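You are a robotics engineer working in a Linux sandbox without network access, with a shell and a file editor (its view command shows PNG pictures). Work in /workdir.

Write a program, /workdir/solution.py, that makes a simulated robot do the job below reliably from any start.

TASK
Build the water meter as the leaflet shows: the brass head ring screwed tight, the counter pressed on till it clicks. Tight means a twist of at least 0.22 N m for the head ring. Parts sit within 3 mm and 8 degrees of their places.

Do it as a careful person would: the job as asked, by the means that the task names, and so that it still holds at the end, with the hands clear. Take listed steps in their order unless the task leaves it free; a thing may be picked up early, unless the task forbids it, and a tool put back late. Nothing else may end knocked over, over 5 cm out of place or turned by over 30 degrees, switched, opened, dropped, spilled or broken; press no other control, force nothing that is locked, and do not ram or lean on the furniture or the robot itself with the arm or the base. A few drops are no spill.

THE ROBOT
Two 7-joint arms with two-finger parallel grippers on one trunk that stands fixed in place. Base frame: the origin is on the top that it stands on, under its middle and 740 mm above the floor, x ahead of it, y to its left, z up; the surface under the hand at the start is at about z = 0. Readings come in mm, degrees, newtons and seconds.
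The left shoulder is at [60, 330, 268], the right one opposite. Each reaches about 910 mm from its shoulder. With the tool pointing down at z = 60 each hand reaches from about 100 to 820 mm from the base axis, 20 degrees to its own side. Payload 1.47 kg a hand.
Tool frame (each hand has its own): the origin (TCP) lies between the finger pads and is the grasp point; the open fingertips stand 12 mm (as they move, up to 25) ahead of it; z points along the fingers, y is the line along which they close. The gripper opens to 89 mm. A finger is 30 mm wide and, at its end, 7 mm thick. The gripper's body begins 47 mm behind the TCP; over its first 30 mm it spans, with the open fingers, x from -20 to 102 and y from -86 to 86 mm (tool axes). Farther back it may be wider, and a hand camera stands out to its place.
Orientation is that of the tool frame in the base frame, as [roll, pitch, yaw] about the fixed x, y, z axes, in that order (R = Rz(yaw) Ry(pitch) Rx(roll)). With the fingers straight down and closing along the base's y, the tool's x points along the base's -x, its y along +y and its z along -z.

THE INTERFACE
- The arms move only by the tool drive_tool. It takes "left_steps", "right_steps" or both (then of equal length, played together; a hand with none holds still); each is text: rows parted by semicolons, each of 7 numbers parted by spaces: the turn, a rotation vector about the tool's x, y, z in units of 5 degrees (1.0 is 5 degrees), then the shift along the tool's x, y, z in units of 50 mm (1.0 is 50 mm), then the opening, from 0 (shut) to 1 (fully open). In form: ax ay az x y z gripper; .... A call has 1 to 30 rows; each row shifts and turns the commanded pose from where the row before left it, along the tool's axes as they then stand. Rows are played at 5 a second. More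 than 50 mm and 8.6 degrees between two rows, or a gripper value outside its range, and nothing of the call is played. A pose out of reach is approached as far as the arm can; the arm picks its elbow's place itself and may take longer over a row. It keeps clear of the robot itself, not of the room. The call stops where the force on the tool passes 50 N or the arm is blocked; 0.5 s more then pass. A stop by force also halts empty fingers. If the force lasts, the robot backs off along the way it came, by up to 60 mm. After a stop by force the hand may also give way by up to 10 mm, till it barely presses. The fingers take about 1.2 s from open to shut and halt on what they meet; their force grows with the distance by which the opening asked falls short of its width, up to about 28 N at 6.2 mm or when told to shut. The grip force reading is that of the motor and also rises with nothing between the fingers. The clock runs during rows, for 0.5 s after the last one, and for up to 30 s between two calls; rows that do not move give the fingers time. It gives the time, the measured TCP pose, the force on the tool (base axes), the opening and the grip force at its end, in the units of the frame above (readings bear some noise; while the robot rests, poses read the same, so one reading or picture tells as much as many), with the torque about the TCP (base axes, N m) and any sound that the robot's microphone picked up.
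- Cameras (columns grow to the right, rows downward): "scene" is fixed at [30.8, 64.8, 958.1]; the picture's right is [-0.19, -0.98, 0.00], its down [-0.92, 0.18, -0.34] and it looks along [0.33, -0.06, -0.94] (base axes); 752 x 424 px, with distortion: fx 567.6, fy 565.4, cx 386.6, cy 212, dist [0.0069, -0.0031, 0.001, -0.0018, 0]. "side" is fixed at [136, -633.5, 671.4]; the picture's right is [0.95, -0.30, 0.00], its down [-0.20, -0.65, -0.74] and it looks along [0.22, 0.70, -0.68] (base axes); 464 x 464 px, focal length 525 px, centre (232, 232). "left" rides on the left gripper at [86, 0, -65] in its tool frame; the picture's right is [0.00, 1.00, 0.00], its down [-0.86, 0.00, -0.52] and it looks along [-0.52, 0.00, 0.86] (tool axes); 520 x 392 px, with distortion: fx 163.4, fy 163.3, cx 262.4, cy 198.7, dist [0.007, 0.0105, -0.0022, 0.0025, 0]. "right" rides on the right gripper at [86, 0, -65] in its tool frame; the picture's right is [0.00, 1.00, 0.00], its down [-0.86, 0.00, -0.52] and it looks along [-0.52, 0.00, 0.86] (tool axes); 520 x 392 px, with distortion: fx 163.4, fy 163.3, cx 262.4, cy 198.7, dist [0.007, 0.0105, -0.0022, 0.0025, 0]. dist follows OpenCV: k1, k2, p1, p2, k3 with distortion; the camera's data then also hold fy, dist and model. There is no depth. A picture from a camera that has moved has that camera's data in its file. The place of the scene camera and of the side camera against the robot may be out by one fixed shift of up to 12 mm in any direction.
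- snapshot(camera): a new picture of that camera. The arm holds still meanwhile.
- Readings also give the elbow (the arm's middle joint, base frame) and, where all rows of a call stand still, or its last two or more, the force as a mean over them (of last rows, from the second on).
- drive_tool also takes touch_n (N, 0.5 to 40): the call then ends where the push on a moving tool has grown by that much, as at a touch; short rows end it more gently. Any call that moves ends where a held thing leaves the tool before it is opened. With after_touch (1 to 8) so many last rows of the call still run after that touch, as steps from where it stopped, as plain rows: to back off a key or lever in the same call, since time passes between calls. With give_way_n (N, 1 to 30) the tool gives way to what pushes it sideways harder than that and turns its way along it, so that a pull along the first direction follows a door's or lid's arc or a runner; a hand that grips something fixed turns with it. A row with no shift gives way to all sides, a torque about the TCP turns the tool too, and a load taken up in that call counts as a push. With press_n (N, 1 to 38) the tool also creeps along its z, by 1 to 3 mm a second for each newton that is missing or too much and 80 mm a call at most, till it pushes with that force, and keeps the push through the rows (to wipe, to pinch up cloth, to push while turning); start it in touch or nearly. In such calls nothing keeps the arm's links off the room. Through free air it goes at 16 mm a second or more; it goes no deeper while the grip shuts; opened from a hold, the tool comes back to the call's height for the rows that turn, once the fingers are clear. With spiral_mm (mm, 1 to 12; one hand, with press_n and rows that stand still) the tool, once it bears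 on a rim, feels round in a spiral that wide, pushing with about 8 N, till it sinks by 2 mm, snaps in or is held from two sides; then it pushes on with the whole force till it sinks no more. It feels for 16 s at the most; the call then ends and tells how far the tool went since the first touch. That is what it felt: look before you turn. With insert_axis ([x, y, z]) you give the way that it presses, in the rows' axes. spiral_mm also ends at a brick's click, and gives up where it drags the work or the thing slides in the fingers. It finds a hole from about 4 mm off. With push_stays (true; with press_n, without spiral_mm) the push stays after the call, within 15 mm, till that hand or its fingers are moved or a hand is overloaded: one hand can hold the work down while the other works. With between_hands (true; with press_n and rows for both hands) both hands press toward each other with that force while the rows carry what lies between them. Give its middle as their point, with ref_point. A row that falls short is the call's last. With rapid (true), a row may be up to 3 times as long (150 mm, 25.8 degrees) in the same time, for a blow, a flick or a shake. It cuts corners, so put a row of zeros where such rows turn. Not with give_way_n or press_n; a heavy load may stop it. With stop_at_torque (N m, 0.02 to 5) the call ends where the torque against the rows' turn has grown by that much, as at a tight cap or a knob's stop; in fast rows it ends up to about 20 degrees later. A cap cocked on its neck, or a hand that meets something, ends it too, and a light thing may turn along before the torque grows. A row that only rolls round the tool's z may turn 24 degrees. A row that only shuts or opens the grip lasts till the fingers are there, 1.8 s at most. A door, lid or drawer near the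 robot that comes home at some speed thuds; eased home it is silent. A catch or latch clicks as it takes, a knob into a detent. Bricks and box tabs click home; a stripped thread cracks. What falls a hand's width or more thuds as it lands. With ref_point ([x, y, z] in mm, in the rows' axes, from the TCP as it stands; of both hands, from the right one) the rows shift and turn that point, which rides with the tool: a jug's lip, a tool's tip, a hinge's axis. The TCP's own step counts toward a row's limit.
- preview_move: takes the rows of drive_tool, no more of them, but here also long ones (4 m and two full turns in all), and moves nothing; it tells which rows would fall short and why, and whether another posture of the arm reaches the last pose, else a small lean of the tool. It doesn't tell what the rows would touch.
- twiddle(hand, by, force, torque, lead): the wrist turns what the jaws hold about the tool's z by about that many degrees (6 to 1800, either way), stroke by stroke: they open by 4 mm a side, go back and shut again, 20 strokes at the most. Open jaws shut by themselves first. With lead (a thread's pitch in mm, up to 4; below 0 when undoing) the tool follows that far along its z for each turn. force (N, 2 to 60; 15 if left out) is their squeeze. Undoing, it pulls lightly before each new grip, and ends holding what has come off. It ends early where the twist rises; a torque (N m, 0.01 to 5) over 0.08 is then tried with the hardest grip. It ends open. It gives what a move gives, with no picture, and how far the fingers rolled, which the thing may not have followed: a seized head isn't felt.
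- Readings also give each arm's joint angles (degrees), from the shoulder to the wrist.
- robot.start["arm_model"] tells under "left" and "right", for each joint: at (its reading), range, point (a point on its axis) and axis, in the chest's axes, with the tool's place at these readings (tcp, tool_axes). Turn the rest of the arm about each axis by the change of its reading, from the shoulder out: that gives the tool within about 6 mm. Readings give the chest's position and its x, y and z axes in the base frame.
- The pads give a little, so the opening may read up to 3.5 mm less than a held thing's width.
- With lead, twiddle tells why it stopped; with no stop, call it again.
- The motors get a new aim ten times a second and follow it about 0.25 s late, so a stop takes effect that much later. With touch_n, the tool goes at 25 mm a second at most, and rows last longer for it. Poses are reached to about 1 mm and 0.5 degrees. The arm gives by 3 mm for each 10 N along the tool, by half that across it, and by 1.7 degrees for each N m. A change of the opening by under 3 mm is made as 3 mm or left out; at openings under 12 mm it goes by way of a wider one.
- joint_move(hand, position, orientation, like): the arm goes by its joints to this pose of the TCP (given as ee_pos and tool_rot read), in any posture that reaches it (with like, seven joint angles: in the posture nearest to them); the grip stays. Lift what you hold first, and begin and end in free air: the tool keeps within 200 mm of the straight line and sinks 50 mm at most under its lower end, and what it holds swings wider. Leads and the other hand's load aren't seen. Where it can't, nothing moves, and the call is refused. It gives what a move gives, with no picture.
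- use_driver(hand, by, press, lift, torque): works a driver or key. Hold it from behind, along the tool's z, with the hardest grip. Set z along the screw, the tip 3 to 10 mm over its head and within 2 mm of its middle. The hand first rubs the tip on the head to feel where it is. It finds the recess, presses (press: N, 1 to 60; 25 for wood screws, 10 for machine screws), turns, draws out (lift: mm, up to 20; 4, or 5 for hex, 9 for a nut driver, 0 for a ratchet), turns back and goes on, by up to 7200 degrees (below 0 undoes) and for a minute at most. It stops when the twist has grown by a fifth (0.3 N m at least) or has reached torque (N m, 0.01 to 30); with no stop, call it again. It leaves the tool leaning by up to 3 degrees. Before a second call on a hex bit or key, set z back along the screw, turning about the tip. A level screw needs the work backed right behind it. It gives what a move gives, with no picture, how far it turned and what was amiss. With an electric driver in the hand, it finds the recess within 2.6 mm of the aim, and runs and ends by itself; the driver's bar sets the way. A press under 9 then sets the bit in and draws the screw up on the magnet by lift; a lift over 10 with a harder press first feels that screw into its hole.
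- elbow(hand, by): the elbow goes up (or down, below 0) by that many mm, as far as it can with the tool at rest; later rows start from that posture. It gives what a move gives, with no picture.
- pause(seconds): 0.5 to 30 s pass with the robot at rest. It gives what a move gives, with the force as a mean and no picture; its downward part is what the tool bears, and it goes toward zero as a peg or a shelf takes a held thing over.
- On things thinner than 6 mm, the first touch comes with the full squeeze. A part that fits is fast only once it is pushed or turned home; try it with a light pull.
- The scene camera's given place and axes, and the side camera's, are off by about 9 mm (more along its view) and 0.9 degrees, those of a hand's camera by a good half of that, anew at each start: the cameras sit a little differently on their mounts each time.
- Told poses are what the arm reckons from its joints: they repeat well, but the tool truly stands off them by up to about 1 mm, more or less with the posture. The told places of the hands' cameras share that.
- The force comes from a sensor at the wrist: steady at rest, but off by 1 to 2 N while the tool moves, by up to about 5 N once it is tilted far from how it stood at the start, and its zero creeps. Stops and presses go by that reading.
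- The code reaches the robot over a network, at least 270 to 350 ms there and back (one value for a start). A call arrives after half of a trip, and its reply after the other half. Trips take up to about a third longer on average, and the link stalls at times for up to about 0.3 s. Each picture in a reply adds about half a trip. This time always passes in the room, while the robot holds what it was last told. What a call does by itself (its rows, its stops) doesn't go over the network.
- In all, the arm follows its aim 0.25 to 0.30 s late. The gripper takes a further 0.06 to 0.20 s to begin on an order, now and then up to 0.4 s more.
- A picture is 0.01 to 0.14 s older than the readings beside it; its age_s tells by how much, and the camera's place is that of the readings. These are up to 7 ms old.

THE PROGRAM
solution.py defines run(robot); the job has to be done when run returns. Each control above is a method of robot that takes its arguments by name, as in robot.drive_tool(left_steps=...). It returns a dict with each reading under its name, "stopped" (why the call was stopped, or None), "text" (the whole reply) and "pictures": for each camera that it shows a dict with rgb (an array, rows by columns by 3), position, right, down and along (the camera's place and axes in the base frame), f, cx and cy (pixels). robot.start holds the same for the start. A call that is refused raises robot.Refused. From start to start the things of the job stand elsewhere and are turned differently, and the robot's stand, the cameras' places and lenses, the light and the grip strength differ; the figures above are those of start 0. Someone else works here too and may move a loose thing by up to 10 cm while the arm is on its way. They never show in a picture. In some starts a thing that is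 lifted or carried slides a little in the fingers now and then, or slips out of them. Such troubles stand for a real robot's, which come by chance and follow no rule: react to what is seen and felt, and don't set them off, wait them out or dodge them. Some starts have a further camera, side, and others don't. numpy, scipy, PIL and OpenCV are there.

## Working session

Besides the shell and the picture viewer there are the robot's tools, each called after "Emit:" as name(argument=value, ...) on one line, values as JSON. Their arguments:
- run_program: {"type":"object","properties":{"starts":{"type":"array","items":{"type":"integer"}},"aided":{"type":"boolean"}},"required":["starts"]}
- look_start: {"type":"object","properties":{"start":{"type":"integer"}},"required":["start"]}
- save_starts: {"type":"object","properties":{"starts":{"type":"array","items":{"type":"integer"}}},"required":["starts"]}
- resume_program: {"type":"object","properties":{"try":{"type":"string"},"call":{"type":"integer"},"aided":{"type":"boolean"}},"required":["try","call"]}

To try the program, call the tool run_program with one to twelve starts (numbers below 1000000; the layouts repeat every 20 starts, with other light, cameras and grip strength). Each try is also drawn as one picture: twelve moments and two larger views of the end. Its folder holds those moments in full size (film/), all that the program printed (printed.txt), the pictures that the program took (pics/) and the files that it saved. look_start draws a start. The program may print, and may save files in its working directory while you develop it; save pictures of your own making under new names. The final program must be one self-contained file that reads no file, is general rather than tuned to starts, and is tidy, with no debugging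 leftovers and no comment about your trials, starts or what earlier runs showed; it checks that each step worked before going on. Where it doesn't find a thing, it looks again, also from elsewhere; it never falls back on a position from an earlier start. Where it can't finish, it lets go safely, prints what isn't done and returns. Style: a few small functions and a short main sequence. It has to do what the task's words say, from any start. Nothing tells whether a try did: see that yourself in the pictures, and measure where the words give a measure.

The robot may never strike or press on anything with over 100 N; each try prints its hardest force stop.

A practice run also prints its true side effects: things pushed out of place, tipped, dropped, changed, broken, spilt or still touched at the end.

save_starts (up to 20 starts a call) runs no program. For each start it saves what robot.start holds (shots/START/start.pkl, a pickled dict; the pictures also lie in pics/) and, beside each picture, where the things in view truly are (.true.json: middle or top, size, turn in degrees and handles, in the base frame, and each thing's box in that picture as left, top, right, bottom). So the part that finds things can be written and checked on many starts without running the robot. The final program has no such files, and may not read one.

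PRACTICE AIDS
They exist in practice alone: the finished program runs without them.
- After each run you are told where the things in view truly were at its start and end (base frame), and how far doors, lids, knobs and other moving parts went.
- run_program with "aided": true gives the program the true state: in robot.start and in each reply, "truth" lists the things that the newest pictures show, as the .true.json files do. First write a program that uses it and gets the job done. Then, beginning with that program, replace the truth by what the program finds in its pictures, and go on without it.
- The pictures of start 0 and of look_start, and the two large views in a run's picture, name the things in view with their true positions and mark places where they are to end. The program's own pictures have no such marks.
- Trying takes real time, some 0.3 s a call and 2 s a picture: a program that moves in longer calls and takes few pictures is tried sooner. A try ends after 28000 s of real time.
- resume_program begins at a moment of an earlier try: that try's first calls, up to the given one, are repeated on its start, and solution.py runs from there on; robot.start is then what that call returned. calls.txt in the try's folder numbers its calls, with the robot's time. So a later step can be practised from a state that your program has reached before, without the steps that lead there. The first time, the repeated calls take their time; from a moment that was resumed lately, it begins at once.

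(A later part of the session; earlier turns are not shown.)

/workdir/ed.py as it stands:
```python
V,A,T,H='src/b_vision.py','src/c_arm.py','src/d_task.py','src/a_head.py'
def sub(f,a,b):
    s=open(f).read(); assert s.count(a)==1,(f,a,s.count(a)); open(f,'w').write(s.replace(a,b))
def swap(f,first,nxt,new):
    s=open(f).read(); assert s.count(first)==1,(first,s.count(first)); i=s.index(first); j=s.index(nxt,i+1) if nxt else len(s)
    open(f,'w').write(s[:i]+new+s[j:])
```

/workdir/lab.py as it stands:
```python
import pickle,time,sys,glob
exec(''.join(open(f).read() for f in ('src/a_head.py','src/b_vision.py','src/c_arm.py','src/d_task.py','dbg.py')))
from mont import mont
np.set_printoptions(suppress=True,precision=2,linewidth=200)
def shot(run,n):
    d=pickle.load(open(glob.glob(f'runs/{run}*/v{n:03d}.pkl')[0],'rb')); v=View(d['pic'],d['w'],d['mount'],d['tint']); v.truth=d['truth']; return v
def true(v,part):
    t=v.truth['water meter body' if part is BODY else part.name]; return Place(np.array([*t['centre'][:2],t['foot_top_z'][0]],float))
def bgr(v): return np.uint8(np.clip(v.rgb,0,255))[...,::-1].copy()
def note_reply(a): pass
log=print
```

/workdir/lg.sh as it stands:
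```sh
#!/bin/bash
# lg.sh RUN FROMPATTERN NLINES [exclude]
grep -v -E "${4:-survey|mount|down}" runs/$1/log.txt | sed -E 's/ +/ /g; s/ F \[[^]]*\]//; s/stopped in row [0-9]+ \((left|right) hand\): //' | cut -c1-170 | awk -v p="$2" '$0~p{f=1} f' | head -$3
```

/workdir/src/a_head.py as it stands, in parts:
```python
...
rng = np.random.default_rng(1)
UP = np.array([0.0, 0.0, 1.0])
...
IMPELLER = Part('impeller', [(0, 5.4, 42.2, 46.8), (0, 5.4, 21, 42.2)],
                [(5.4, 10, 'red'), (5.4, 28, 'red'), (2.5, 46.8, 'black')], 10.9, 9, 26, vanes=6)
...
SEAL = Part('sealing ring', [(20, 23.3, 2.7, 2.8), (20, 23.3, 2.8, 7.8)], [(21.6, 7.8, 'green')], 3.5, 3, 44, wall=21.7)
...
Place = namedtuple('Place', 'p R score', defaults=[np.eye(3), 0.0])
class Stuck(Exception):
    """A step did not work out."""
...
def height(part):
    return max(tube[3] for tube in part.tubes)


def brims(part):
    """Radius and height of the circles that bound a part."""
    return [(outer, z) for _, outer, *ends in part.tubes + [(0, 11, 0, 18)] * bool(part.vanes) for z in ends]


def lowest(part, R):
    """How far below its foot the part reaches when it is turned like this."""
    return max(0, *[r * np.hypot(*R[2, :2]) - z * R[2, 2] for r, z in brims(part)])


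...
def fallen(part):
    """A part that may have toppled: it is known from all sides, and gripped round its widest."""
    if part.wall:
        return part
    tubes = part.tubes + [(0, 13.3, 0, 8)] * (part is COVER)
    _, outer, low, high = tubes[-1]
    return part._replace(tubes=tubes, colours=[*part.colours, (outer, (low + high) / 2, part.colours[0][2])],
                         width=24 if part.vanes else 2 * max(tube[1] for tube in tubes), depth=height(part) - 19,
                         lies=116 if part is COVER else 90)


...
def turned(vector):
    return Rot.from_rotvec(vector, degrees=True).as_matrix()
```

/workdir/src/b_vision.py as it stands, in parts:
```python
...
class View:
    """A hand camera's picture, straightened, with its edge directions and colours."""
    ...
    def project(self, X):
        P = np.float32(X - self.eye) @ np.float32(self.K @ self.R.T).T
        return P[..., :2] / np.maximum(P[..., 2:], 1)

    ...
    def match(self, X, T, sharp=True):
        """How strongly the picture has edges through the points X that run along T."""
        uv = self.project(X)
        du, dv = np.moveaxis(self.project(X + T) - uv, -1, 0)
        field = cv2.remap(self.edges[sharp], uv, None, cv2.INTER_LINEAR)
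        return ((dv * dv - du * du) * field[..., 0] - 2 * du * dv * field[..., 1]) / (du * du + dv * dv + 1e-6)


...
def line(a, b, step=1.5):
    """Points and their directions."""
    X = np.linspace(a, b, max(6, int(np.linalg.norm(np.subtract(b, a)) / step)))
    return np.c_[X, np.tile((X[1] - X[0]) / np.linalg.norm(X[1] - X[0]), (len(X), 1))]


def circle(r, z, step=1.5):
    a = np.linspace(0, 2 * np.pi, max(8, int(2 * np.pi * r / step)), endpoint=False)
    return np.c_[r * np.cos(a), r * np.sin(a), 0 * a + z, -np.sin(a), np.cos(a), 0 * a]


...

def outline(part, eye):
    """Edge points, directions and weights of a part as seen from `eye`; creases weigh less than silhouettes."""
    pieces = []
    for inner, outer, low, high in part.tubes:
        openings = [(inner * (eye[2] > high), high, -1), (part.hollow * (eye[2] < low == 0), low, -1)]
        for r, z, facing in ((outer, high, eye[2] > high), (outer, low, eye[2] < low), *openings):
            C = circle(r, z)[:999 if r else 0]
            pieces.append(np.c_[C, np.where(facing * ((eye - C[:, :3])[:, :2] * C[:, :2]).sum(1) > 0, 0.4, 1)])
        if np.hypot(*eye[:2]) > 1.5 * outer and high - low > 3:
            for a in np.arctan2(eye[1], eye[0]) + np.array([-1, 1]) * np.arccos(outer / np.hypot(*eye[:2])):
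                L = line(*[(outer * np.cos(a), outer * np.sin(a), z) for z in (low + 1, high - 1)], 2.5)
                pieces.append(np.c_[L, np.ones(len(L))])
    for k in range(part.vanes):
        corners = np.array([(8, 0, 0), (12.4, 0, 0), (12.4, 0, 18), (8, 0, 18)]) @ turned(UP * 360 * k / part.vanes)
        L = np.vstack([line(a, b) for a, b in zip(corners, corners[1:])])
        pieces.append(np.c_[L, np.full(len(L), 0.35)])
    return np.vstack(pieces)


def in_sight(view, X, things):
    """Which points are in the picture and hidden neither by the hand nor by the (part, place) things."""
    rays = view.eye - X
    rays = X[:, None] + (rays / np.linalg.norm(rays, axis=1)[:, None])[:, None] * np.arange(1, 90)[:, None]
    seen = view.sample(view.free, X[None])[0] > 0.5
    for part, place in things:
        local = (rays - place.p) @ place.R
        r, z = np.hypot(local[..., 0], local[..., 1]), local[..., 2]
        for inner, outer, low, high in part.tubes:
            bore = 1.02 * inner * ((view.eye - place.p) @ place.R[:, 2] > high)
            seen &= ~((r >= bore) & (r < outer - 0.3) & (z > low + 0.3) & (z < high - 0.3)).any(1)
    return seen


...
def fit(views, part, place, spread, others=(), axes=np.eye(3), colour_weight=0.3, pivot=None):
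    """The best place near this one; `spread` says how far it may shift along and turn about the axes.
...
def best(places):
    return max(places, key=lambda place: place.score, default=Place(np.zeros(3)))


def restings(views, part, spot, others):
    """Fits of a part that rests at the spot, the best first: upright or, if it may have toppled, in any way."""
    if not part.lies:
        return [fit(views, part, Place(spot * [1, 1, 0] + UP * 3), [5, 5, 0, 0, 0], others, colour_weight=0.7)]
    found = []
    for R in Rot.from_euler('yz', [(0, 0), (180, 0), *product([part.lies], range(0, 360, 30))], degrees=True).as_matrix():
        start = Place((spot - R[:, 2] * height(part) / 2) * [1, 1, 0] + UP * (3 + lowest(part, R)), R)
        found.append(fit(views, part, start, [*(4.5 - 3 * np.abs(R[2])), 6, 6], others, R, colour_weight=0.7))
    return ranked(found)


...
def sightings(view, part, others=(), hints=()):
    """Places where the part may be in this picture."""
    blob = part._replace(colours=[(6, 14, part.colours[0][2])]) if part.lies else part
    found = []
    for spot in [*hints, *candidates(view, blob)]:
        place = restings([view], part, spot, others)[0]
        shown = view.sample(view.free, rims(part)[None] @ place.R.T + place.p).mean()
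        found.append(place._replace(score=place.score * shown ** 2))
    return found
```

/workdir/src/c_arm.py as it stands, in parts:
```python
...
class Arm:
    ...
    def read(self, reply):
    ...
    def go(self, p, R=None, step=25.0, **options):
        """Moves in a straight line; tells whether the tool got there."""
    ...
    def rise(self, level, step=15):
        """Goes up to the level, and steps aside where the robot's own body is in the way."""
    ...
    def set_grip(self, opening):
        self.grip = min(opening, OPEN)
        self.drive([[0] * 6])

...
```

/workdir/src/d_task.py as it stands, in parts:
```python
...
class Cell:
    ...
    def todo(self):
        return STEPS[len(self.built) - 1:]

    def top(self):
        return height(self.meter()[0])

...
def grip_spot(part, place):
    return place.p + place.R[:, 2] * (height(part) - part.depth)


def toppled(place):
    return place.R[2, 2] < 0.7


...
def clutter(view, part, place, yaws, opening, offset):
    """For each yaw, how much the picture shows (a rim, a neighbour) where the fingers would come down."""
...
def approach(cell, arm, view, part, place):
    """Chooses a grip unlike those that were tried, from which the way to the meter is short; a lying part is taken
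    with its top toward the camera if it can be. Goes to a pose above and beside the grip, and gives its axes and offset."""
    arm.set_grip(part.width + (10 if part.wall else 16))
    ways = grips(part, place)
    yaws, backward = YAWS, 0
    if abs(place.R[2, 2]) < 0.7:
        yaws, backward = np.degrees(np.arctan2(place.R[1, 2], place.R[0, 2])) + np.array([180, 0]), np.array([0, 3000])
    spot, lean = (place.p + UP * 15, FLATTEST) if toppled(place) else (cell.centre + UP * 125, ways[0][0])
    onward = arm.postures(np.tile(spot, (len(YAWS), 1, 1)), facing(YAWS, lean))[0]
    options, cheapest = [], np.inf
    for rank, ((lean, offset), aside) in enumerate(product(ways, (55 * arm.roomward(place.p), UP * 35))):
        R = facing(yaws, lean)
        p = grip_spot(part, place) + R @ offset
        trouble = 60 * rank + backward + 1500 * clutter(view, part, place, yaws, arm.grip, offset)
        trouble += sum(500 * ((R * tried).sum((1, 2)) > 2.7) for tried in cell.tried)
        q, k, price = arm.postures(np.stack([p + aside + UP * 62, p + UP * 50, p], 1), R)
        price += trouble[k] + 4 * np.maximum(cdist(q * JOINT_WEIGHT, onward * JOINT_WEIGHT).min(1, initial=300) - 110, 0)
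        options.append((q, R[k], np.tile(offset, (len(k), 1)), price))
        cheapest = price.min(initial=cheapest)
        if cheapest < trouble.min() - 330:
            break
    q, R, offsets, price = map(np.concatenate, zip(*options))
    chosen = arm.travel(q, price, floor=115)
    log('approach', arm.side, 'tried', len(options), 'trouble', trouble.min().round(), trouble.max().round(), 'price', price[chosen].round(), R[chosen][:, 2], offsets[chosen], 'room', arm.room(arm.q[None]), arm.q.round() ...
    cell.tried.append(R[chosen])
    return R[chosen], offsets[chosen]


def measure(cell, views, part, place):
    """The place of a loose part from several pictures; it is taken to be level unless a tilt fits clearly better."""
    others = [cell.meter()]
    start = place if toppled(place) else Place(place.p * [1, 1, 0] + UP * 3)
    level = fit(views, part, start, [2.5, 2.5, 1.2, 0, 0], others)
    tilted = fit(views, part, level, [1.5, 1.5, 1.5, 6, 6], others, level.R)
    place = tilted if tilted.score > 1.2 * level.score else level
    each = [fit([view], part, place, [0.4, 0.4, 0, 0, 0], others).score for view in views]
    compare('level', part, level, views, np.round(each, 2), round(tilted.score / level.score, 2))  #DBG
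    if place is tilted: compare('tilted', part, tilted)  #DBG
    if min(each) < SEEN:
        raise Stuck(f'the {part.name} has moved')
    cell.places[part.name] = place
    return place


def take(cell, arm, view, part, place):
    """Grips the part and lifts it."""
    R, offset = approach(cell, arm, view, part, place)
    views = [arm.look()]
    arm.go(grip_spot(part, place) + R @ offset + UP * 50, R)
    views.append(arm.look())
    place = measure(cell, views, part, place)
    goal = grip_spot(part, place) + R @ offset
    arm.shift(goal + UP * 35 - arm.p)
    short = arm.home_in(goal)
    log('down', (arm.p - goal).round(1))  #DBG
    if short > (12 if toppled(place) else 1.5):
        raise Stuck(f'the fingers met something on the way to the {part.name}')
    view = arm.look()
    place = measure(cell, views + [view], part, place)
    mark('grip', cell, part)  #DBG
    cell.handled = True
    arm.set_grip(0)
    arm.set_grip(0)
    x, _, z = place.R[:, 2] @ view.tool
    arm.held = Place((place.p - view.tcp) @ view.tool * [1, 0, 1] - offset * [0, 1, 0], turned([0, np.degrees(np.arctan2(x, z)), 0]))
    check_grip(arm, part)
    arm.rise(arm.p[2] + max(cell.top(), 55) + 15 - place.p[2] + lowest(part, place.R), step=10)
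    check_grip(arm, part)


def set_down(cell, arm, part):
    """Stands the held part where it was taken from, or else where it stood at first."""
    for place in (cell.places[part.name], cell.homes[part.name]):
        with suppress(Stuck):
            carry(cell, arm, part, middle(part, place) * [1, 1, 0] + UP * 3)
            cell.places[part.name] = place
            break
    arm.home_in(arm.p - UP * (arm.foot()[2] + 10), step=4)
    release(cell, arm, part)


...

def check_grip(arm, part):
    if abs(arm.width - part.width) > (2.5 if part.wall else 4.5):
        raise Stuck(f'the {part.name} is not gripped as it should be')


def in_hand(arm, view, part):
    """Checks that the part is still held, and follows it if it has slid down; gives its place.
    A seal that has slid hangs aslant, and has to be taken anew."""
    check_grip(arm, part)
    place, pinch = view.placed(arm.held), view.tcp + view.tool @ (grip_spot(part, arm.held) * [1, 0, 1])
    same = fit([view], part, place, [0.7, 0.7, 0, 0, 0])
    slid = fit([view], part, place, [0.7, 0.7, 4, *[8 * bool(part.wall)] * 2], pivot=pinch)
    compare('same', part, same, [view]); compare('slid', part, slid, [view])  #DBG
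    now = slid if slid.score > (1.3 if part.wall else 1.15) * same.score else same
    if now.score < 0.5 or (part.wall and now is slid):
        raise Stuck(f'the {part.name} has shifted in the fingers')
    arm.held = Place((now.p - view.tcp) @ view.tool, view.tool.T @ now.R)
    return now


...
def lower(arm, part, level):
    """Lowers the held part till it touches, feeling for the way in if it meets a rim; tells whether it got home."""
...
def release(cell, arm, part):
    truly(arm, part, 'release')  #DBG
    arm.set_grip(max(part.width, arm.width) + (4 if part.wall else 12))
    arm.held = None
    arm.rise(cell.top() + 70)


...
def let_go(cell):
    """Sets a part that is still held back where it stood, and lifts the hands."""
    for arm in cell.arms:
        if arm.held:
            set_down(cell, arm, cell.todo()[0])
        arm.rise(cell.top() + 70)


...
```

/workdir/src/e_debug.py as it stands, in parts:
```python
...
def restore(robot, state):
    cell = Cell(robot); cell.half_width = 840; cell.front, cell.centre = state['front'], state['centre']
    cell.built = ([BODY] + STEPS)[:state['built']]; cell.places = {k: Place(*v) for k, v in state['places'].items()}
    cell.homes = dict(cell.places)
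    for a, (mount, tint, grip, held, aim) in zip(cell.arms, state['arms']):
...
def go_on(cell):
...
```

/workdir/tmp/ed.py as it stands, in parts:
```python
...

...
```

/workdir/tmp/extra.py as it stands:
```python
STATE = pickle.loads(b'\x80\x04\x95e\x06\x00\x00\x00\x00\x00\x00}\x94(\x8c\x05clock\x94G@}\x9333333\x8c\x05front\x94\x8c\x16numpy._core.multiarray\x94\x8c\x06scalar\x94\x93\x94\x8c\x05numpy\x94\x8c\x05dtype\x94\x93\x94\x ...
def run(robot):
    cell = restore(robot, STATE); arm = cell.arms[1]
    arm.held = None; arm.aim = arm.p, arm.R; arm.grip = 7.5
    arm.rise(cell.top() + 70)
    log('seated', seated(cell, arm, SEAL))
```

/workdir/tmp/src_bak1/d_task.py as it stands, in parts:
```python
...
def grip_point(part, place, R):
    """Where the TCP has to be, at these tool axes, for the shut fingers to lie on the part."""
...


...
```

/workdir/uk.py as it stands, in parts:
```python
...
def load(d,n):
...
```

```bash
cd /workdir; cat dbg.py; cat > t3.py <<'E'
exec(open('lab.py').read())
rows=[]
for run,n in (('074_start110',16),('074_start108',16),('073_start106',25)):
    row=[]
    vs=[shot(run,k) for k in (n-2,n-1,n)]
    for v in vs:
        p=true(v,IMPELLER).p; c=v.project(p+UP*23).astype(int); h=75
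        im=(255*(np.clip(v.rgb,0,255)/255)**.6).astype(np.uint8)[...,::-1]
        im=cv2.copyMakeBorder(im,h,h,h,h,0)[c[1]:c[1]+2*h,c[0]:c[0]+2*h]; im=cv2.resize(im,None,fx=2.4,fy=2.4,interpolation=cv2.INTER_CUBIC)
        for r,z in ((5.4,46.8),(5.4,42.2),(12.4,0),(12.4,18)):
            for u in (v.project(circle(r,z,3)[:,:3]+p+UP*.3)-c+h+.5)*2.4: cv2.circle(im,tuple(np.int32(u)),1,(0,255,0),-1)
        row.append(im)
    rows.append(np.hstack(row))
cv2.imwrite('tmp/a.png',np.vstack(rows))
E
python t3.py
```

```text
def overlay(v, part, place, others=(), half=60, zoom=2, gamma=.6):
    E = outline(part, (v.eye - place.p) @ place.R); X = E[:, :3] @ place.R.T + place.p
    X = X[in_sight(v, X, [(part, place), *others])]
    im = (255 * (np.clip(v.rgb, 0, 255) / 255) ** gamma).astype(np.uint8)[..., ::-1].copy()
    cv2.drawContours(im, cv2.findContours(np.uint8(v.free), cv2.RETR_LIST, cv2.CHAIN_APPROX_SIMPLE)[0], -1, (0, 255, 0), 1)
    c = np.clip(v.project(place.p + place.R[:, 2] * height(part) / 2), 0, [1039, 783]).astype(int)
    im = cv2.copyMakeBorder(im, half, half, half, half, 0)[c[1]:c[1] + 2 * half, c[0]:c[0] + 2 * half]
    im = cv2.resize(im, None, fx=zoom, fy=zoom, interpolation=cv2.INTER_CUBIC)
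    for u, w in (v.project(X) - c + half + 0.5) * zoom - 0.5: im[int(np.clip(round(w), 0, len(im) - 1)), int(np.clip(round(u), 0, len(im) - 1))] = (255, 0, 255)
    cv2.putText(im, f'{part.name[:6]} {place.score:.1f} {place.p.round().astype(int)}', (2, 12), 0, .4, (0, 255, 255), 1)
    return im
```

View /workdir/tmp/a.png

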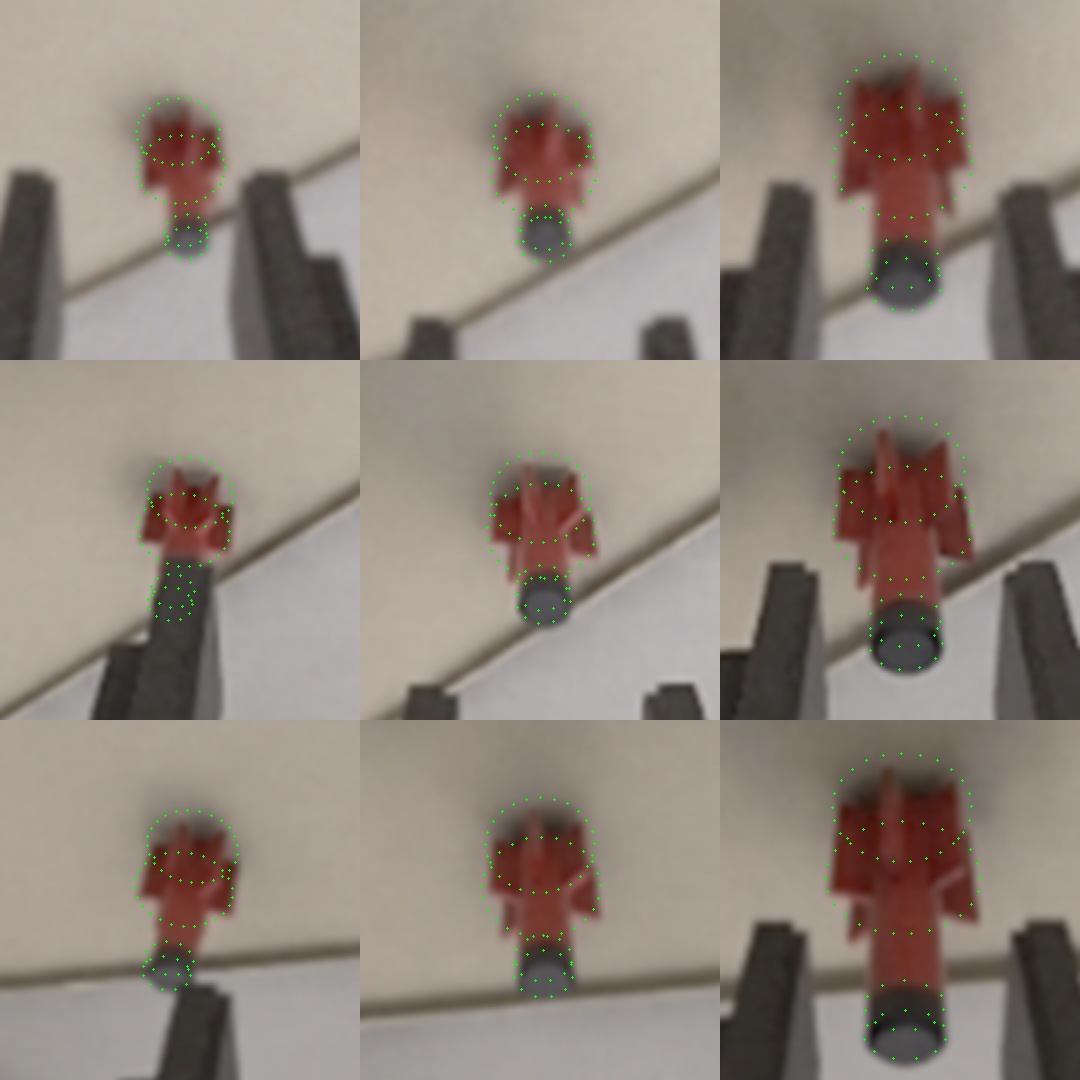

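```bash
cd /workdir; cat > t4.py <<'E'
exec(open('lab.py').read())
import re,os
cases=[]
for d in sorted(glob.glob('runs/0[5-7]*')):
    if not os.path.exists(d+'/log.txt'): continue
    for l in open(d+'/log.txt'):
        m=re.match(r'v(\d+) level +(\S+).*? q ([\d.]+) p \[(.*?)\] t (\d+) err \[(.*?)\] tt (\d+) \[(.*?)\]',l)
        if m and len(m[8].split())==3 and int(m[7])<2 and m[2].startswith('imp'): cases.append((d[5:],int(m[1])))
D=[]
for run,n in cases:
    vs=[]
    for k in (n-2,n-1,n):
        d=pickle.load(open(f'runs/{run}/v{k:03d}.pkl','rb')); v=View(d['pic'],d['w'],d['mount'],d['tint']); v.truth=d['truth']; del v.rgb; vs.append(v)
    D.append((run,n,vs,true(vs[-1],IMPELLER)))
    if len(D)>=60: break
print(len(D))
# vane angle per case
P=[]
for run,n,vs,t in D:
    f=best([fit(vs,IMPELLER,t._replace(R=turned(UP*a)),[.3,.3,.01,0,0]) for a in (0,20,40)]); P.append(f)
def sc(E):
    out=[]
    for (run,n,vs,t),f in zip(D,P):
        for v in vs[1:]:
            X=E[:,:3]@f.R.T+f.p; ok=in_sight(v,X,[(IMPELLER,f)])
            if ok.sum()>3: out.append(v.match(X[ok][None],(E[ok,3:6]@f.R.T)[None]).mean())
    return round(np.mean(out),2)
def vanes(a,b): return np.vstack([np.c_[line(a,b)[:,:3]@turned(UP*60*k),line(a,b)[:,3:]@turned(UP*60*k)] for k in range(6)])
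print('r',[(r,sc(vanes((r,0,4),(r,0,15)))) for r in np.arange(10,14.1,.5)])
print('zlow',[(z,sc(vanes((8,0,z),(12,0,z)))) for z in np.arange(-2,6,.75)])
print('zhigh',[(z,sc(vanes((8,0,z),(12,0,z)))) for z in np.arange(14,23,.75)])
print('top',[(z,sc(circle(5.4,z))) for z in np.arange(40,50,.5)])
E
time python t4.py | sed 's/np.float[0-9]*//g; s/[()]//g'
```

```text
real	3m19.899s
user	0m12.631s
sys	1m37.534s
```

```bash
cd /workdir; free -m | head -2; cat > t4.py <<'E'
exec(open('lab.py').read())
import re,os,collections
cases=[]
for d in sorted(glob.glob('runs/0[6-7]*')):
    if not os.path.exists(d+'/log.txt'): continue
    for l in open(d+'/log.txt'):
        m=re.match(r'v(\d+) level +(\S+).*? q ([\d.]+) p \[(.*?)\] t (\d+) err \[(.*?)\] tt (\d+) \[(.*?)\]',l)
        if m and len(m[8].split())==3 and int(m[7])<2 and m[2].startswith('imp'): cases.append((d[5:],int(m[1])))
def vanes(a,b): return np.vstack([np.c_[line(a,b)[:,:3]@turned(UP*60*k),line(a,b)[:,3:]@turned(UP*60*k)] for k in range(6)])
tests={('r',r):vanes((r,0,4),(r,0,15)) for r in np.arange(10,14.1,.5)}
tests.update({('lo',z):vanes((8,0,z),(12,0,z)) for z in np.arange(-2,6,.75)})
tests.update({('hi',z):vanes((8,0,z),(12,0,z)) for z in np.arange(14,23,.75)})
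tests.update({('top',z):circle(5.4,z) for z in np.arange(40,50,.5)})
out=collections.defaultdict(list)
for run,n in cases:
    vs=[]
    for k in (n-2,n-1,n):
        d=pickle.load(open(f'runs/{run}/v{k:03d}.pkl','rb')); v=View(d['pic'],d['w'],d['mount'],d['tint']); v.truth=d['truth']; vs.append(v)
    t=true(vs[-1],IMPELLER)
    f=best([fit(vs,IMPELLER,t._replace(R=turned(UP*a)),[.2,.2,.01,0,0]) for a in (0,30)])
    for key,E in tests.items():
        for v in vs[1:]:
            X=E[:,:3]@f.R.T+f.p; ok=in_sight(v,X,[(IMPELLER,f)] if key[0]!='top' else [])
            if ok.sum()>3: out[key].append(v.match(X[ok][None],(E[ok,3:6]@f.R.T)[None]).mean())
for tag in ('r','lo','hi','top'): print(tag,' '.join(f'{k[1]:.1f}:{np.mean(v):.2f}' for k,v in out.items() if k[0]==tag))
E
time python t4.py
```

```text
               total        used        free      shared  buff/cache   available
Mem:            3984         228        3849          13          61        3756
r 10.0:0.15 10.5:0.28 11.0:0.59 11.5:1.17 12.0:1.82 12.5:2.02 13.0:1.58 13.5:0.95 14.0:0.54
lo -2.0:-0.28 -1.2:-0.19 -0.5:-0.10 0.2:-0.08 1.0:-0.17 1.8:-0.27 2.5:-0.33 3.2:-0.34 4.0:-0.33 4.8:-0.31 5.5:-0.29
hi 14.0:-0.24 14.8:-0.24 15.5:-0.23 16.2:-0.23 17.0:-0.22 17.8:-0.20 18.5:-0.16 19.2:-0.10 20.0:-0.01 20.8:0.12 21.5:0.33 22.2:0.61
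top 40.0:0.79 40.5:0.88 41.0:0.98 41.5:1.08 42.0:1.12 42.5:1.10 43.0:1.04 43.5:1.02 44.0:1.04 44.5:1.14 45.0:1.31 45.5:1.58 46.0:1.92 46.5:2.21 47.0:2.22 47.5:1.81 48.0:1.20 48.5:0.75 49.0:0.47 49.5:0.28
real	0m21.029s
user	0m21.822s
sys	0m0.517s
```

```bash
cd /workdir; python - <<'E'
s=open('t4.py').read()
i=s.index("tests={"); j=s.index("out=collections")
s=s[:i]+'''tests={('r',z):vanes((12.4,0,z),(12.4,0,z+2)) for z in np.arange(-4,32,2.)}
tests.update({('lo',z):vanes((8,0,z),(12,0,z)) for z in np.arange(-4,14,1.)})
tests.update({('hi',z):vanes((7,0,z),(12,0,z)) for z in np.arange(20,30,.75)})
tests.update({('top',z):circle(5.4,z) for z in np.arange(-2,30,2.)})
'''+s[j:]
s=s.replace("if key[0]!='top' else []","")
open('t4.py','w').write(s)
E
python t4.py
```

```text
r -4.0:0.29 -2.0:0.23 0.0:0.44 2.0:1.34 4.0:1.89 6.0:2.00 8.0:2.00 10.0:2.08 12.0:2.20 14.0:2.27 16.0:2.29 18.0:2.26 20.0:1.68 22.0:0.50 24.0:0.28 26.0:0.37 28.0:0.36 30.0:0.31
lo -4.0:-0.37 -3.0:-0.35 -2.0:-0.28 -1.0:-0.16 0.0:-0.07 1.0:-0.17 2.0:-0.30 3.0:-0.34 4.0:-0.33 5.0:-0.31 6.0:-0.28 7.0:-0.26 8.0:-0.24 9.0:-0.24 10.0:-0.24 11.0:-0.24 12.0:-0.24 13.0:-0.24
hi 20.0:0.02 20.8:0.15 21.5:0.35 22.2:0.60 23.0:0.78 23.8:0.72 24.5:0.45 25.2:0.16 26.0:-0.01 26.8:-0.09 27.5:-0.13 28.2:-0.16 29.0:-0.18 29.8:-0.19
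top -2.0:-0.01 0.0:0.04 2.0:0.09 4.0:0.05 6.0:0.02 8.0:0.00 10.0:-0.04 12.0:-0.04 14.0:-0.05 16.0:-0.07 18.0:-0.09 20.0:-0.06 22.0:0.06 24.0:0.11 26.0:0.14 28.0:0.25
```

```bash
cd /workdir; cat > t2.py <<'E'
exec(open('lab.py').read())
import re,os
src=open('src/b_vision.py').read(); i=src.index('def outline'); osrc=src[i:src.index('def in_sight')]
OLD="[(8, 0, 0), (12.4, 0, 0), (12.4, 0, 18), (8, 0, 18)]"
variants={'old':(OLD,.35),'a':("[(8, 0, 2), (12.4, 0, 2), (12.4, 0, 23), (7, 0, 23)]",.35),'b':("[(12.4, 0, 2.5), (12.4, 0, 23), (7, 0, 23)]",.35),'c':("[(12.4, 0, 2.5), (12.4, 0, 23), (7, 0, 23)]",.6)}
cases=[]
for d in sorted(glob.glob('runs/0[67]*')):
    if not os.path.exists(d+'/log.txt'): continue
    for l in open(d+'/log.txt'):
        m=re.match(r'v(\d+) level +(\S+).*? q ([\d.]+) p \[(.*?)\] t (\d+) err \[(.*?)\] tt (\d+) \[(.*?)\]',l)
        if m and len(m[8].split())==3 and int(m[7])<2 and m[2].startswith('imp'): cases.append((d[5:],int(m[1])))
part=IMPELLER; out={k:[] for k in variants}
for run,n in cases:
    vs=[]
    for k in (n-2,n-1,n):
        d=pickle.load(open(f'runs/{run}/v{k:03d}.pkl','rb')); v=View(d['pic'],d['w'],d['mount'],d['tint']); v.truth=d['truth']; vs.append(v)
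    t=true(vs[-1],part); s=t.p*[1,1,0]+[*rng.normal(0,1.2,2),3]
    for key,(c,w) in variants.items():
        exec(osrc.replace(OLD,c).replace('0.35',str(w)))
        b=fit(vs,part,Place(s),[2.5,2.5,1.2,0,0]); out[key].append([*(b.p-t.p),b.score])
for key,o in out.items():
    o=np.array(o); r=np.hypot(*o[:,:2].T); print(key,r.mean().round(2),np.sort(r)[-5:],o[:,2].mean().round(2),o[:,2].std().round(2),o[:,3].mean().round(2),o[:,3].min().round(2))
E
time python t2.py
```

```text
old 1.01 [1.94 2.09 2.26 2.84 2.9 ] -0.13 0.81 1.58 1.06
a 0.85 [1.59 1.61 1.7  1.91 2.07] -0.01 0.64 1.66 1.11
b 0.85 [1.61 1.63 1.66 1.82 2.07] 0.03 0.62 1.83 1.24
c 0.83 [1.41 1.58 1.59 1.86 2.07] -0.0 0.63 1.81 1.25
real	0m31.615s
user	0m32.396s
sys	0m0.548s
```

```bash
cd /workdir; grep -H -A14 -E "slid +sealing.*tt ([5-9]|[1-9][0-9])" runs/0[5-7]*/log.txt | sed -E 's/ +/ /g; s/ F \[[^]]*\]//; s/runs\///; s/\/log.txt//' | grep -v -E "mount|survey|approach|posture|mark" | cut -c1-150 | head -70
```

```text
053_start5:v009 slid sealing r q 1.15 p [289.2 -98.4 86.8] t 4 err [ 2. 0.8 -3.3] tt 22
053_start5-v009 meter body q 1.78 p [265.3 -72.9 0. ] t 0 err [-1.7 -0.9 0. ] tt 0
053_start5-v010 same sealing r q 1.30 p [282.8 -98.3 99.1] t 1 err [-0.2 -0.3 -3. ] tt 22
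053_start5:v010 slid sealing r q 1.75 p [284. -96.1 84.4] t 7 err [ 1.3 1.6 -17.8] tt 22
053_start5-v010 meter body q 1.80 p [265.4 -72.8 0. ] t 0 err [-1.6 -0.8 0. ] tt 0
053_start5-v011 same sealing r q 2.02 p [286.8 -98. 98.9] t 0 err [ 2.8 -0.1 -18.2] tt 22
053_start5:v011 slid sealing r q 2.08 p [287.7 -97.9 94.4] t 1 err [ 3.7 0.1 -22.7] tt 22
053_start5-v011 meter body q 1.83 p [264.8 -72.3 0. ] t 0 err [-2.2 -0.3 0. ] tt 0
053_start5- miss 20.4
053_start5- miss -8.1
053_start5- miss -8.1
053_start5-v012 same sealing r q 2.07 p [285.6 -97.5 98.5] t 0 err [ 2.6 0.5 -17.6] tt 22
053_start5:v012 slid sealing r q 2.11 p [286.2 -97.4 94.8] t 0 err [ 3.2 0.5 -21.3] tt 22
053_start5-v012 meter body q 1.79 p [264.6 -72.3 0. ] t 0 err [-2.4 -0.3 0. ] tt 0
053_start5- miss 20.8
053_start5- miss -7.3
053_start5- miss -7.3
053_start5-STUCK the sealing ring does not go in
053_start5- * 523.9 right [ 176. -344. 134.3] w 3.7 "stopped in row 12 (right hand): touch
053_start5- true release ([161.0, -332.0, 98.0], [84.0, 111.0], 20) tcp [ 175.5 -344.2 134.5] w 3.7 25.5
053_start5-v013 seated sealing r q 0.09 p [266.7 -71.3 43.2] t 0 err [100.7 266.7 38.1] tt 0 green 0.0
053_start5-v014 find sealing r q 2.33 p [ 164.9 -337.4 3. ] t 0 err [-1.1 0.6 -2.1] tt 0
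053_start5-v016 level sealing r q 2.28 p [ 165.1 -337.5 5.7] t 0 err [-0.9 0.5 0.6] tt 0 [2.46 2.24] 1.03
053_start5-down [-0. -0.4 -0.6] 
--
053_start5:v018 slid sealing r q 2.35 p [ 264.3 -109. 99.9] t 4 err [-0.7 -0.7 0.8] tt 5
053_start5-v018 meter body q 1.12 p [266.8 -71.7 0. ] t 0 err [-0.2 0.3 0. ] tt 0
053_start5- miss 20.5
053_start5- * 586.0 right [289. -68.5 97.9] w 3.7 "stopped in row 13 (right hand): touch
053_start5- miss 0.5
053_start5- miss 0.5
053_start5- true release ([268.0, -70.0, 72.0], [65.0, 78.0], 5) tcp [289.2 -68.5 98.1] w 3.7 26.0
053_start5-v019 seated sealing r q 1.29 p [267. -70.3 48.5] t 0 err [ -2. -1.3 -11.6] tt 33 green 0.12
053_start5-STUCK the sealing ring does not sit in its place
053_start5-v020 seated sealing r q 0.53 p [269.8 -68.7 48.5] t 0 err [ 0.8 0.3 -11.6] tt 33 green 0.28
053_start5-v021 find sealing r q 0.02 p [ 160.8 -324.1 6.6] t 0 err [-108.2 -255.1 -53.5] tt 33
--
056_start1:v033 slid sealing r q 2.35 p [240.8 201.5 102.2] t 4 err [1.7 1.2 4.1] tt 6
056_start1-v033 meter body q 1.31 p [256.2 231.4 0. ] t 0 err [ 0.2 -0.6 0. ] tt 0
056_start1- * 476.5 right [273.3 225.5 101.5] w 3.6 "stopped in row 11 (right hand): touch
056_start1- * 479.3 right [273.3 225.9 101.4] w 3.6 "stopped in row 3 (right hand): touch
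056_start1- hang 4.4
056_start1- true release ([254.0, 230.0, 72.0], [66.0, 78.0], 3) tcp [272.8 225.1 101.5] w 3.6 25.4
056_start1- green 0.169
056_start1- true level ([255.0, 231.0, 62.0], [45.0, 78.0], 23) tcp [246.9 223.5 95.6] w 44.0 0.1
056_start1- true pushed ([255.0, 231.0, 62.0], [45.0, 78.0], 23) tcp [253.1 229.2 95.7] w 44.0 0.0
056_start1- green 0.013
056_start1-v035 seated sealing r q 1.27 p [255.1 232.7 48.3] t 0 err [ 0.1 1.7 -9.8] tt 23
056_start1-v036 find head ring q 2.80 p [ 299.3 -138.6 3. ] t 0 err [ 0.3 2.4 -1.9] tt 0
--
056_start3:v039 slid sealing r q 2.08 p [ 377.3 -145.1 98.8] t 4 err [-0.4 -0.1 -0.3] tt 5
056_start3-v039 meter body q 1.38 p [ 353. -117.3 0. ] t 0 err [-0. -0.3 0. ] tt 0
056_start3-v040 same sealing r q 2.13 p [ 382.4 -140.8 98.9] t 0 err [ 0.4 -0.8 -0.2] tt 9
056_start3:v040 slid sealing r q 2.19 p [ 382.5 -142. 95.9] t 4 err [ 0.7 -1.7 -3.2] tt 9
056_start3-v040 meter body q 1.44 p [ 353.6 -117.9 0. ] t 0 err [ 0.6 -0.9 0. ] tt 0
056_start3-v041 same sealing r q 2.12 p [ 387.4 -135.7 98.8] t 0 err [ 0.4 -1.7 -3.3] tt 12
056_start3:v041 slid sealing r q 2.18 p [ 387. -136.1 98. ] t 5 err [ 0.3 -1.8 -4.1] tt 12
056_start3-v041 meter body q 1.49 p [ 353.7 -117.8 0. ] t 0 err [ 0.7 -0.8 0. ] tt 0
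056_start3-v042 same sealing r q 2.26 p [ 389.6 -129.4 98.4] t 0 err [ 0.6 -1.4 -3.7] tt 18
056_start3:v042 slid sealing r q 2.25 p [ 389.1 -129.6 97.9] t 5 err [ 0.4 -1.4 -4.2] tt 18
056_start3-v042 meter body q 1.60 p [ 353.6 -117.5 0. ] t 0 err [ 0.6 -0.5 0. ] tt 0
056_start3-STUCK the sealing ring does not go in
056_start3- * 621.3 right [ 245.3 -307. 52.8] w 3.5 "stopped in row 24 (right hand): touch
056_start3- * 624.1 right [ 245.4 -307.2 48.4] w 3.5 "stopped in row 3 (right hand): touch
056_start3- * 627.6 right [ 246.6 -307.7 36. ] w 3.5 "stopped in row 5 (right hand): touch
056_start3- * 630.3 right [ 246.6 -307.4 35.9] w 3.5 "stopped in row 2 (right hand): touch
056_start3- true release ([252.0, -318.0, 9.0], [5.0, 13.0], 0) tcp [ 246.6 -307.4 36. ] w 3.5 23.2
056_start3- green 0.003
056_start3-v043 seated sealing r q 0.08 p [ 351.6 -117.4 40.8] t 0 err [ 99.6 200.6 35.7] tt 0
056_start3-v044 find sealing r q 1.95 p [ 251.6 -318.9 3. ] t 0 err [-0.4 -0.9 -2.1] tt 0
```

```bash
cd /workdir; cp -r src tmp/src_bak5; cat > e1.py <<'E'
from ed import *
sub(V,"[(8, 0, 0), (12.4, 0, 0), (12.4, 0, 18), (8, 0, 18)]","[(8, 0, 2), (12.4, 0, 2), (12.4, 0, 23), (7, 0, 23)]")
sub(V,"np.full(len(L), 0.35)","np.full(len(L), 0.4)")
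sub(H,"[(0, 11, 0, 18)]","[(0, 11, 0, 23)]")
sub(H,'''    """A part that may have toppled: it is known from all sides, and gripped round its widest."""
    if part.wall:
        return part
''','''    """A part that may have toppled: it is known from all sides, and gripped round its widest. The seal can only lean."""
    if part.wall:
        return part._replace(lies=20)
''')
sub(V,'''    found = []
    for R in Rot.from_euler('yz', [(0, 0), (180, 0), *product([part.lies], range(0, 360, 30))], degrees=True).as_matrix():
''','''    found, ways = [], [(0, 0), (180 * (not part.wall), 0), *product([part.lies], range(0, 360, 30))]
    for R in Rot.from_euler('yz', ways, degrees=True).as_matrix():
''')
sub(V,"if part.lies else part\n","if part.lies > 45 else part\n")
sub(T,'''def toppled(place):
    return place.R[2, 2] < 0.7
''','''def grip_point(part, place, R, offset):
    """Where the TCP stands for a grip; the wall of a seal that leans lies higher or lower."""
    side = R[..., 1] * offset[1]
    return grip_spot(part, place) + R @ offset + side @ turned(np.degrees(np.cross(place.R[:, 2], UP))) - side


def toppled(place):
    return place.R[2, 2] < 0.7
''')
sub(T,'''        p = grip_spot(part, place) + R @ offset
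        trouble = 60 * rank + backward + 1500 * clutter(view, part, place, yaws, arm.grip, offset)
''','''        p = grip_point(part, place, R, offset)
        trouble = 60 * rank + backward + 60 * (p[:, 2].max() - p[:, 2]) + 1500 * clutter(view, part, place, yaws, arm.grip, offset)
''')
sub(T,"    start = place if toppled(place) else Place","    start = place if place.R[2, 2] < (0.98 if part.wall else 0.7) else Place")
sub(T,"    arm.go(grip_spot(part, place) + R @ offset + UP * 50, R)","    arm.go(grip_point(part, place, R, offset) + UP * 50, R)")
sub(T,"    goal = grip_spot(part, place) + R @ offset\n","    goal = grip_point(part, place, R, offset)\n")
swap(T,"    x, _, z = place.R[:, 2] @ view.tool\n","    arm.rise(arm.p[2] + max","""    check_grip(arm, part)
    x, _, z = place.R[:, 2] @ view.tool
    axes = turned([0, np.degrees(np.arctan2(x, z)), 0])
    spot = (grip_point(part, place, R, offset) - R @ offset - view.tcp) @ view.tool * [1, 0, 1] - offset * [0, 1, 0]
    arm.held = Place(spot - axes[:, 2] * (height(part) - part.depth), axes)
""")
sub(T,'''    """Stands the held part where it was taken from, or else where it stood at first."""
    for place in (cell.places[part.name], cell.homes[part.name]):
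''','''    """Stands the held part where it was taken from, or else where it stood at first; the seal goes there by choice."""
    for place in (cell.places[part.name], cell.homes[part.name])[::-1 if part.wall else 1]:
''')
E
python e1.py; sed -n '/^def take/,/^def set_down/p' src/d_task.py; cat res.py x1.py; cat build.sh
```

```text
def take(cell, arm, view, part, place):
    """Grips the part and lifts it."""
    R, offset = approach(cell, arm, view, part, place)
    views = [arm.look()]
    arm.go(grip_point(part, place, R, offset) + UP * 50, R)
    views.append(arm.look())
    place = measure(cell, views, part, place)
    goal = grip_point(part, place, R, offset)
    arm.shift(goal + UP * 35 - arm.p)
    short = arm.home_in(goal)
    log('down', (arm.p - goal).round(1))  #DBG
    if short > (12 if toppled(place) else 1.5):
        raise Stuck(f'the fingers met something on the way to the {part.name}')
    view = arm.look()
    place = measure(cell, views + [view], part, place)
    mark('grip', cell, part)  #DBG
    cell.handled = True
    arm.set_grip(0)
    arm.set_grip(0)
    check_grip(arm, part)
    x, _, z = place.R[:, 2] @ view.tool
    axes = turned([0, np.degrees(np.arctan2(x, z)), 0])
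    spot = (grip_point(part, place, R, offset) - R @ offset - view.tcp) @ view.tool * [1, 0, 1] - offset * [0, 1, 0]
    arm.held = Place(spot - axes[:, 2] * (height(part) - part.depth), axes)
    arm.rise(arm.p[2] + max(cell.top(), 55) + 15 - place.p[2] + lowest(part, place.R), step=10)
    check_grip(arm, part)


def set_down(cell, arm, part):
# res.py RUN TAG INDEX extra.py  -> builds solution.py with STATE, prints the call to resume from
import sys,glob,pickle,re,subprocess
run,tag,idx,extra=sys.argv[1:5]
f=sorted(glob.glob(f'runs/{run}/state_{tag}_{idx}_*.pkl'))[int(sys.argv[5]) if len(sys.argv)>5 else 0]; st=pickle.load(open(f,'rb'))
open('tmp/extra.py','w').write(f'STATE = pickle.loads({pickle.dumps(st)!r})\n'+open(extra).read())
subprocess.run(['./build.sh','tmp/extra.py'])
for l in open(f'runs/{run}/calls.txt'):
    if re.search(rf"\b{st['clock']:.1f}\b",l[:40]): print(st['clock'],l[:120].rstrip())
def run(robot):
    cell = restore(robot, STATE)
    if RESURVEY: survey(cell)
    go_on(cell)
#!/bin/bash
# build.sh [final]
cd /workdir
if [ "$1" = final ]; then cat src/a_head.py src/b_vision.py src/c_arm.py src/d_task.py | grep -v '#DBG' > solution.py
else cat src/a_head.py src/b_vision.py src/c_arm.py src/d_task.py dbg.py src/e_debug.py $1 > solution.py; fi
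python -m py_compile solution.py && wc -l solution.py
```

```bash
cd /workdir; cat > e1.py <<'E'
from ed import *
swap(T,"    cell.handled = True\n    arm.set_grip(0)","def set_down","""    cell.handled = True
    shut(cell, arm, part)
    x, _, z = place.R[:, 2] @ view.tool
    axes = turned([0, np.degrees(np.arctan2(x, z)), 0])
    spot = (grip_point(part, place, R, offset) - R @ offset - view.tcp) @ view.tool * [1, 0, 1] - offset * [0, 1, 0]
    arm.held = Place(spot - axes[:, 2] * (height(part) - part.depth), axes)
    arm.rise(arm.p[2] + max(cell.top(), 55) + 15 - place.p[2] + lowest(part, place.R), step=10)
    check_grip(arm, part)


""")
sub(T,'''def take(cell''','''def check_grip(arm, part):
    if abs(arm.width - part.width) > (2.5 if part.wall else 4.5):
        raise Stuck(f'the {part.name} is not gripped as it should be')


def shut(cell, arm, part):
    """Shuts the fingers on the part, and opens them again if what they meet has another width."""
    arm.set_grip(0)
    arm.set_grip(0)
    try:
        check_grip(arm, part)
    except Stuck:
        release(cell, arm, part)
        raise


def take(cell''')
s=open(T).read(); i=s.rindex('def check_grip'); j=s.index('def in_hand'); open(T,'w').write(s[:i]+s[j:])
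sub(T,'''        if arm.held:
            set_down(cell, arm, cell.todo()[0])
''','''        if arm.held:
            with suppress(Slipped):
                set_down(cell, arm, cell.todo()[0])
''')
E
python e1.py; cat > x1.py <<'E'
def run(robot):
    cell = restore(robot, STATE)
    cell.handled = True
    cell.homes[SEAL.name] = Place(np.array([161.5, -328, 3]))
    go_on(cell)
E
ls runs/074_start105/state_build_4*; python res.py 074_start105 build 4 x1.py 2
```

```text
runs/074_start105/state_build_4_364.pkl
runs/074_start105/state_build_4_440.pkl
runs/074_start105/state_build_4_499.pkl
runs/074_start105/state_build_4_601.pkl
runs/074_start105/state_build_4_657.pkl
1274 solution.py
499.2 289 499.2 s drive_tool
```

Emit:
resume_program(try="074_start105", call=289, aided=true)

```text
start 105: the program ran to its end; ended at 868 s after 169 calls; force stops 0; side effects: none; picture: runs/075_start105/film.png
truly, at the start (base frame, mm): water meter body middle [267.0, -72.0, 22.0], turned -34.0 degrees; strainer basket middle [129.0, 239.0, 17.0], turned -65.0 degrees; measuring chamber middle [281.0, 209.0, 26.0], turned -171.0 degrees; impeller middle [227.0, 238.0, 29.0], turned -73.0 degrees; chamber cover middle [312.0, 134.0, 18.0], turned 110.0 degrees; sealing ring middle [161.0, -328.0, 9.0], turned -107.0 degrees; head ring middle [242.0, -224.0, 22.0], turned 109.0 degrees; counter middle [279.0, -381.0, 17.0], turned 77.0 degrees; water meter leaflet middle [553.0, -119.0, 133.0], turned -94.0 degrees; meter head tray middle [241.0, -313.0, 6.0], turned -93.0 degrees; meter insert tray middle [286.0, 162.0, 6.0], turned -89.0 degrees
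truly, at the end (base frame, mm): water meter body middle [267.0, -72.0, 22.0], turned -34.0 degrees; strainer basket middle [268.0, -72.0, 36.0], turned -115.0 degrees; measuring chamber middle [268.0, -71.0, 42.0], turned 89.0 degrees; impeller middle [268.0, -71.0, 50.0], turned -85.0 degrees; chamber cover middle [267.0, -71.0, 70.0], turned 48.0 degrees; sealing ring middle [267.0, -71.0, 48.0], turned 173.0 degrees; head ring middle [267.0, -72.0, 54.0], turned 86.0 degrees; counter middle [267.0, -71.0, 83.0], turned 147.0 degrees; meter head tray middle [241.0, -313.0, 6.0], turned -93.0 degrees; meter insert tray middle [286.0, 162.0, 6.0], turned -89.0 degrees
```

```bash
cd /workdir; ./lg.sh 075_start105 "build" 30 "survey|mount"
```

```text
== mark build sealing ring 499.2
v001 find sealing r q 2.19 p [ 191.4 -191.5 11.6] t 29 err [-0.4 -2.6 0. ] tt 29
v004 rests sealing r q 1.44 p [ 191.7 -190.5 9.7] t 27 err [-0.2 -1.8 -1.8] tt 29 4 [0.03 0.45 0.89]
approach right tried 3 trouble 499.0 2268.0 price 90.0 [-0.42 0.07 -0.91] [ 13.5 -21.7 -23.53] room [100.42] [ 16. -21. 10. 157. 19. 66. -157.] 19.0
v006 level sealing r q 2.37 p [ 191.6 -190.5 11.2] t 27 err [-0.3 -1.7 -0.3] tt 29 [2.23 2.51] 1.02
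down [ 0.4 -0.2 -0.2]
v007 level sealing r q 2.43 p [ 191.7 -190.4 11.3] t 27 err [-0.2 -1.6 -0.3] tt 29 [2.21 2.52 2.62] 1.02
== mark grip sealing ring 558.2
v008 same sealing r q 1.66 p [ 284.2 -103. 98.4] t 0 err [-0.8 -1. 4.3] tt 9
v008 slid sealing r q 2.15 p [ 286.5 -103.2 88.4] t 3 err [ 1.7 -1.2 -5.7] tt 9
v008 meter body q 1.49 p [267.3 -72.2 0. ] t 0 err [ 0.3 -0.2 0. ] tt 0
== mark lower sealing ring 577.4
 hang 0.3
 true release ([269.0, -71.0, 68.0], [61.0, 75.0], 6) tcp [250.5 -81.5 98.9] w 3.6 25.2
v010 seated sealing r q 0.93 p [268.1 -71.4 42.2] t 0 err [ 0.1 -0.4 -1.9] tt 0
v010 caught sealing r q 0.31 p [267.8 -71.2 57.8] t 36 err [ 2. 0.2 12.9] tt 0
== mark fasten sealing ring 599.8
== mark build head ring 599.8
v011 find head ring q 2.58 p [ 243.4 -223.6 3. ] t 0 err [ 1.4 0.4 -1.9] tt 0
approach right tried 3 trouble 936.0 1792.0 price 552.0 [ 0. -0.1 -0.99] [ -0. -0. -22.53] room [74.71] [ 92. -44. -57. 161. -47. 62. -16.] 25.0
v013 level head ring q 2.93 p [ 242.1 -225. 3.8] t 0 err [ 0.1 -1. -1.1] tt 0 [2.86 3.1 ] 1.02
down [ 0.2 -0.8 0.4]
v014 level head ring q 2.54 p [ 242.5 -224.1 5.1] t 0 err [ 0.5 -0.1 0.2] tt 0 [2.74 2.87 2.81] 1.01
== mark grip head ring 639.7
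v015 same head ring q 2.89 p [ 260.4 -112.8 97.8] t 0 err [ 0.3 -1.8 -0.1] tt 0
v015 slid head ring q 2.97 p [ 260.3 -113.2 97.3] t 0 err [ 0.2 -2.3 -0.6] tt 0
v015 meter body q 1.33 p [268.1 -71.3 0. ] t 0 err [1.1 0.7 0. ] tt 0
== mark lower head ring 656.8
 miss 46.7
 * 661.8 right [267.8 -70.4 86.1] w 54.9 "touch
```

```bash
cd /workdir; ./build.sh
```

```text
1268 solution.py
```

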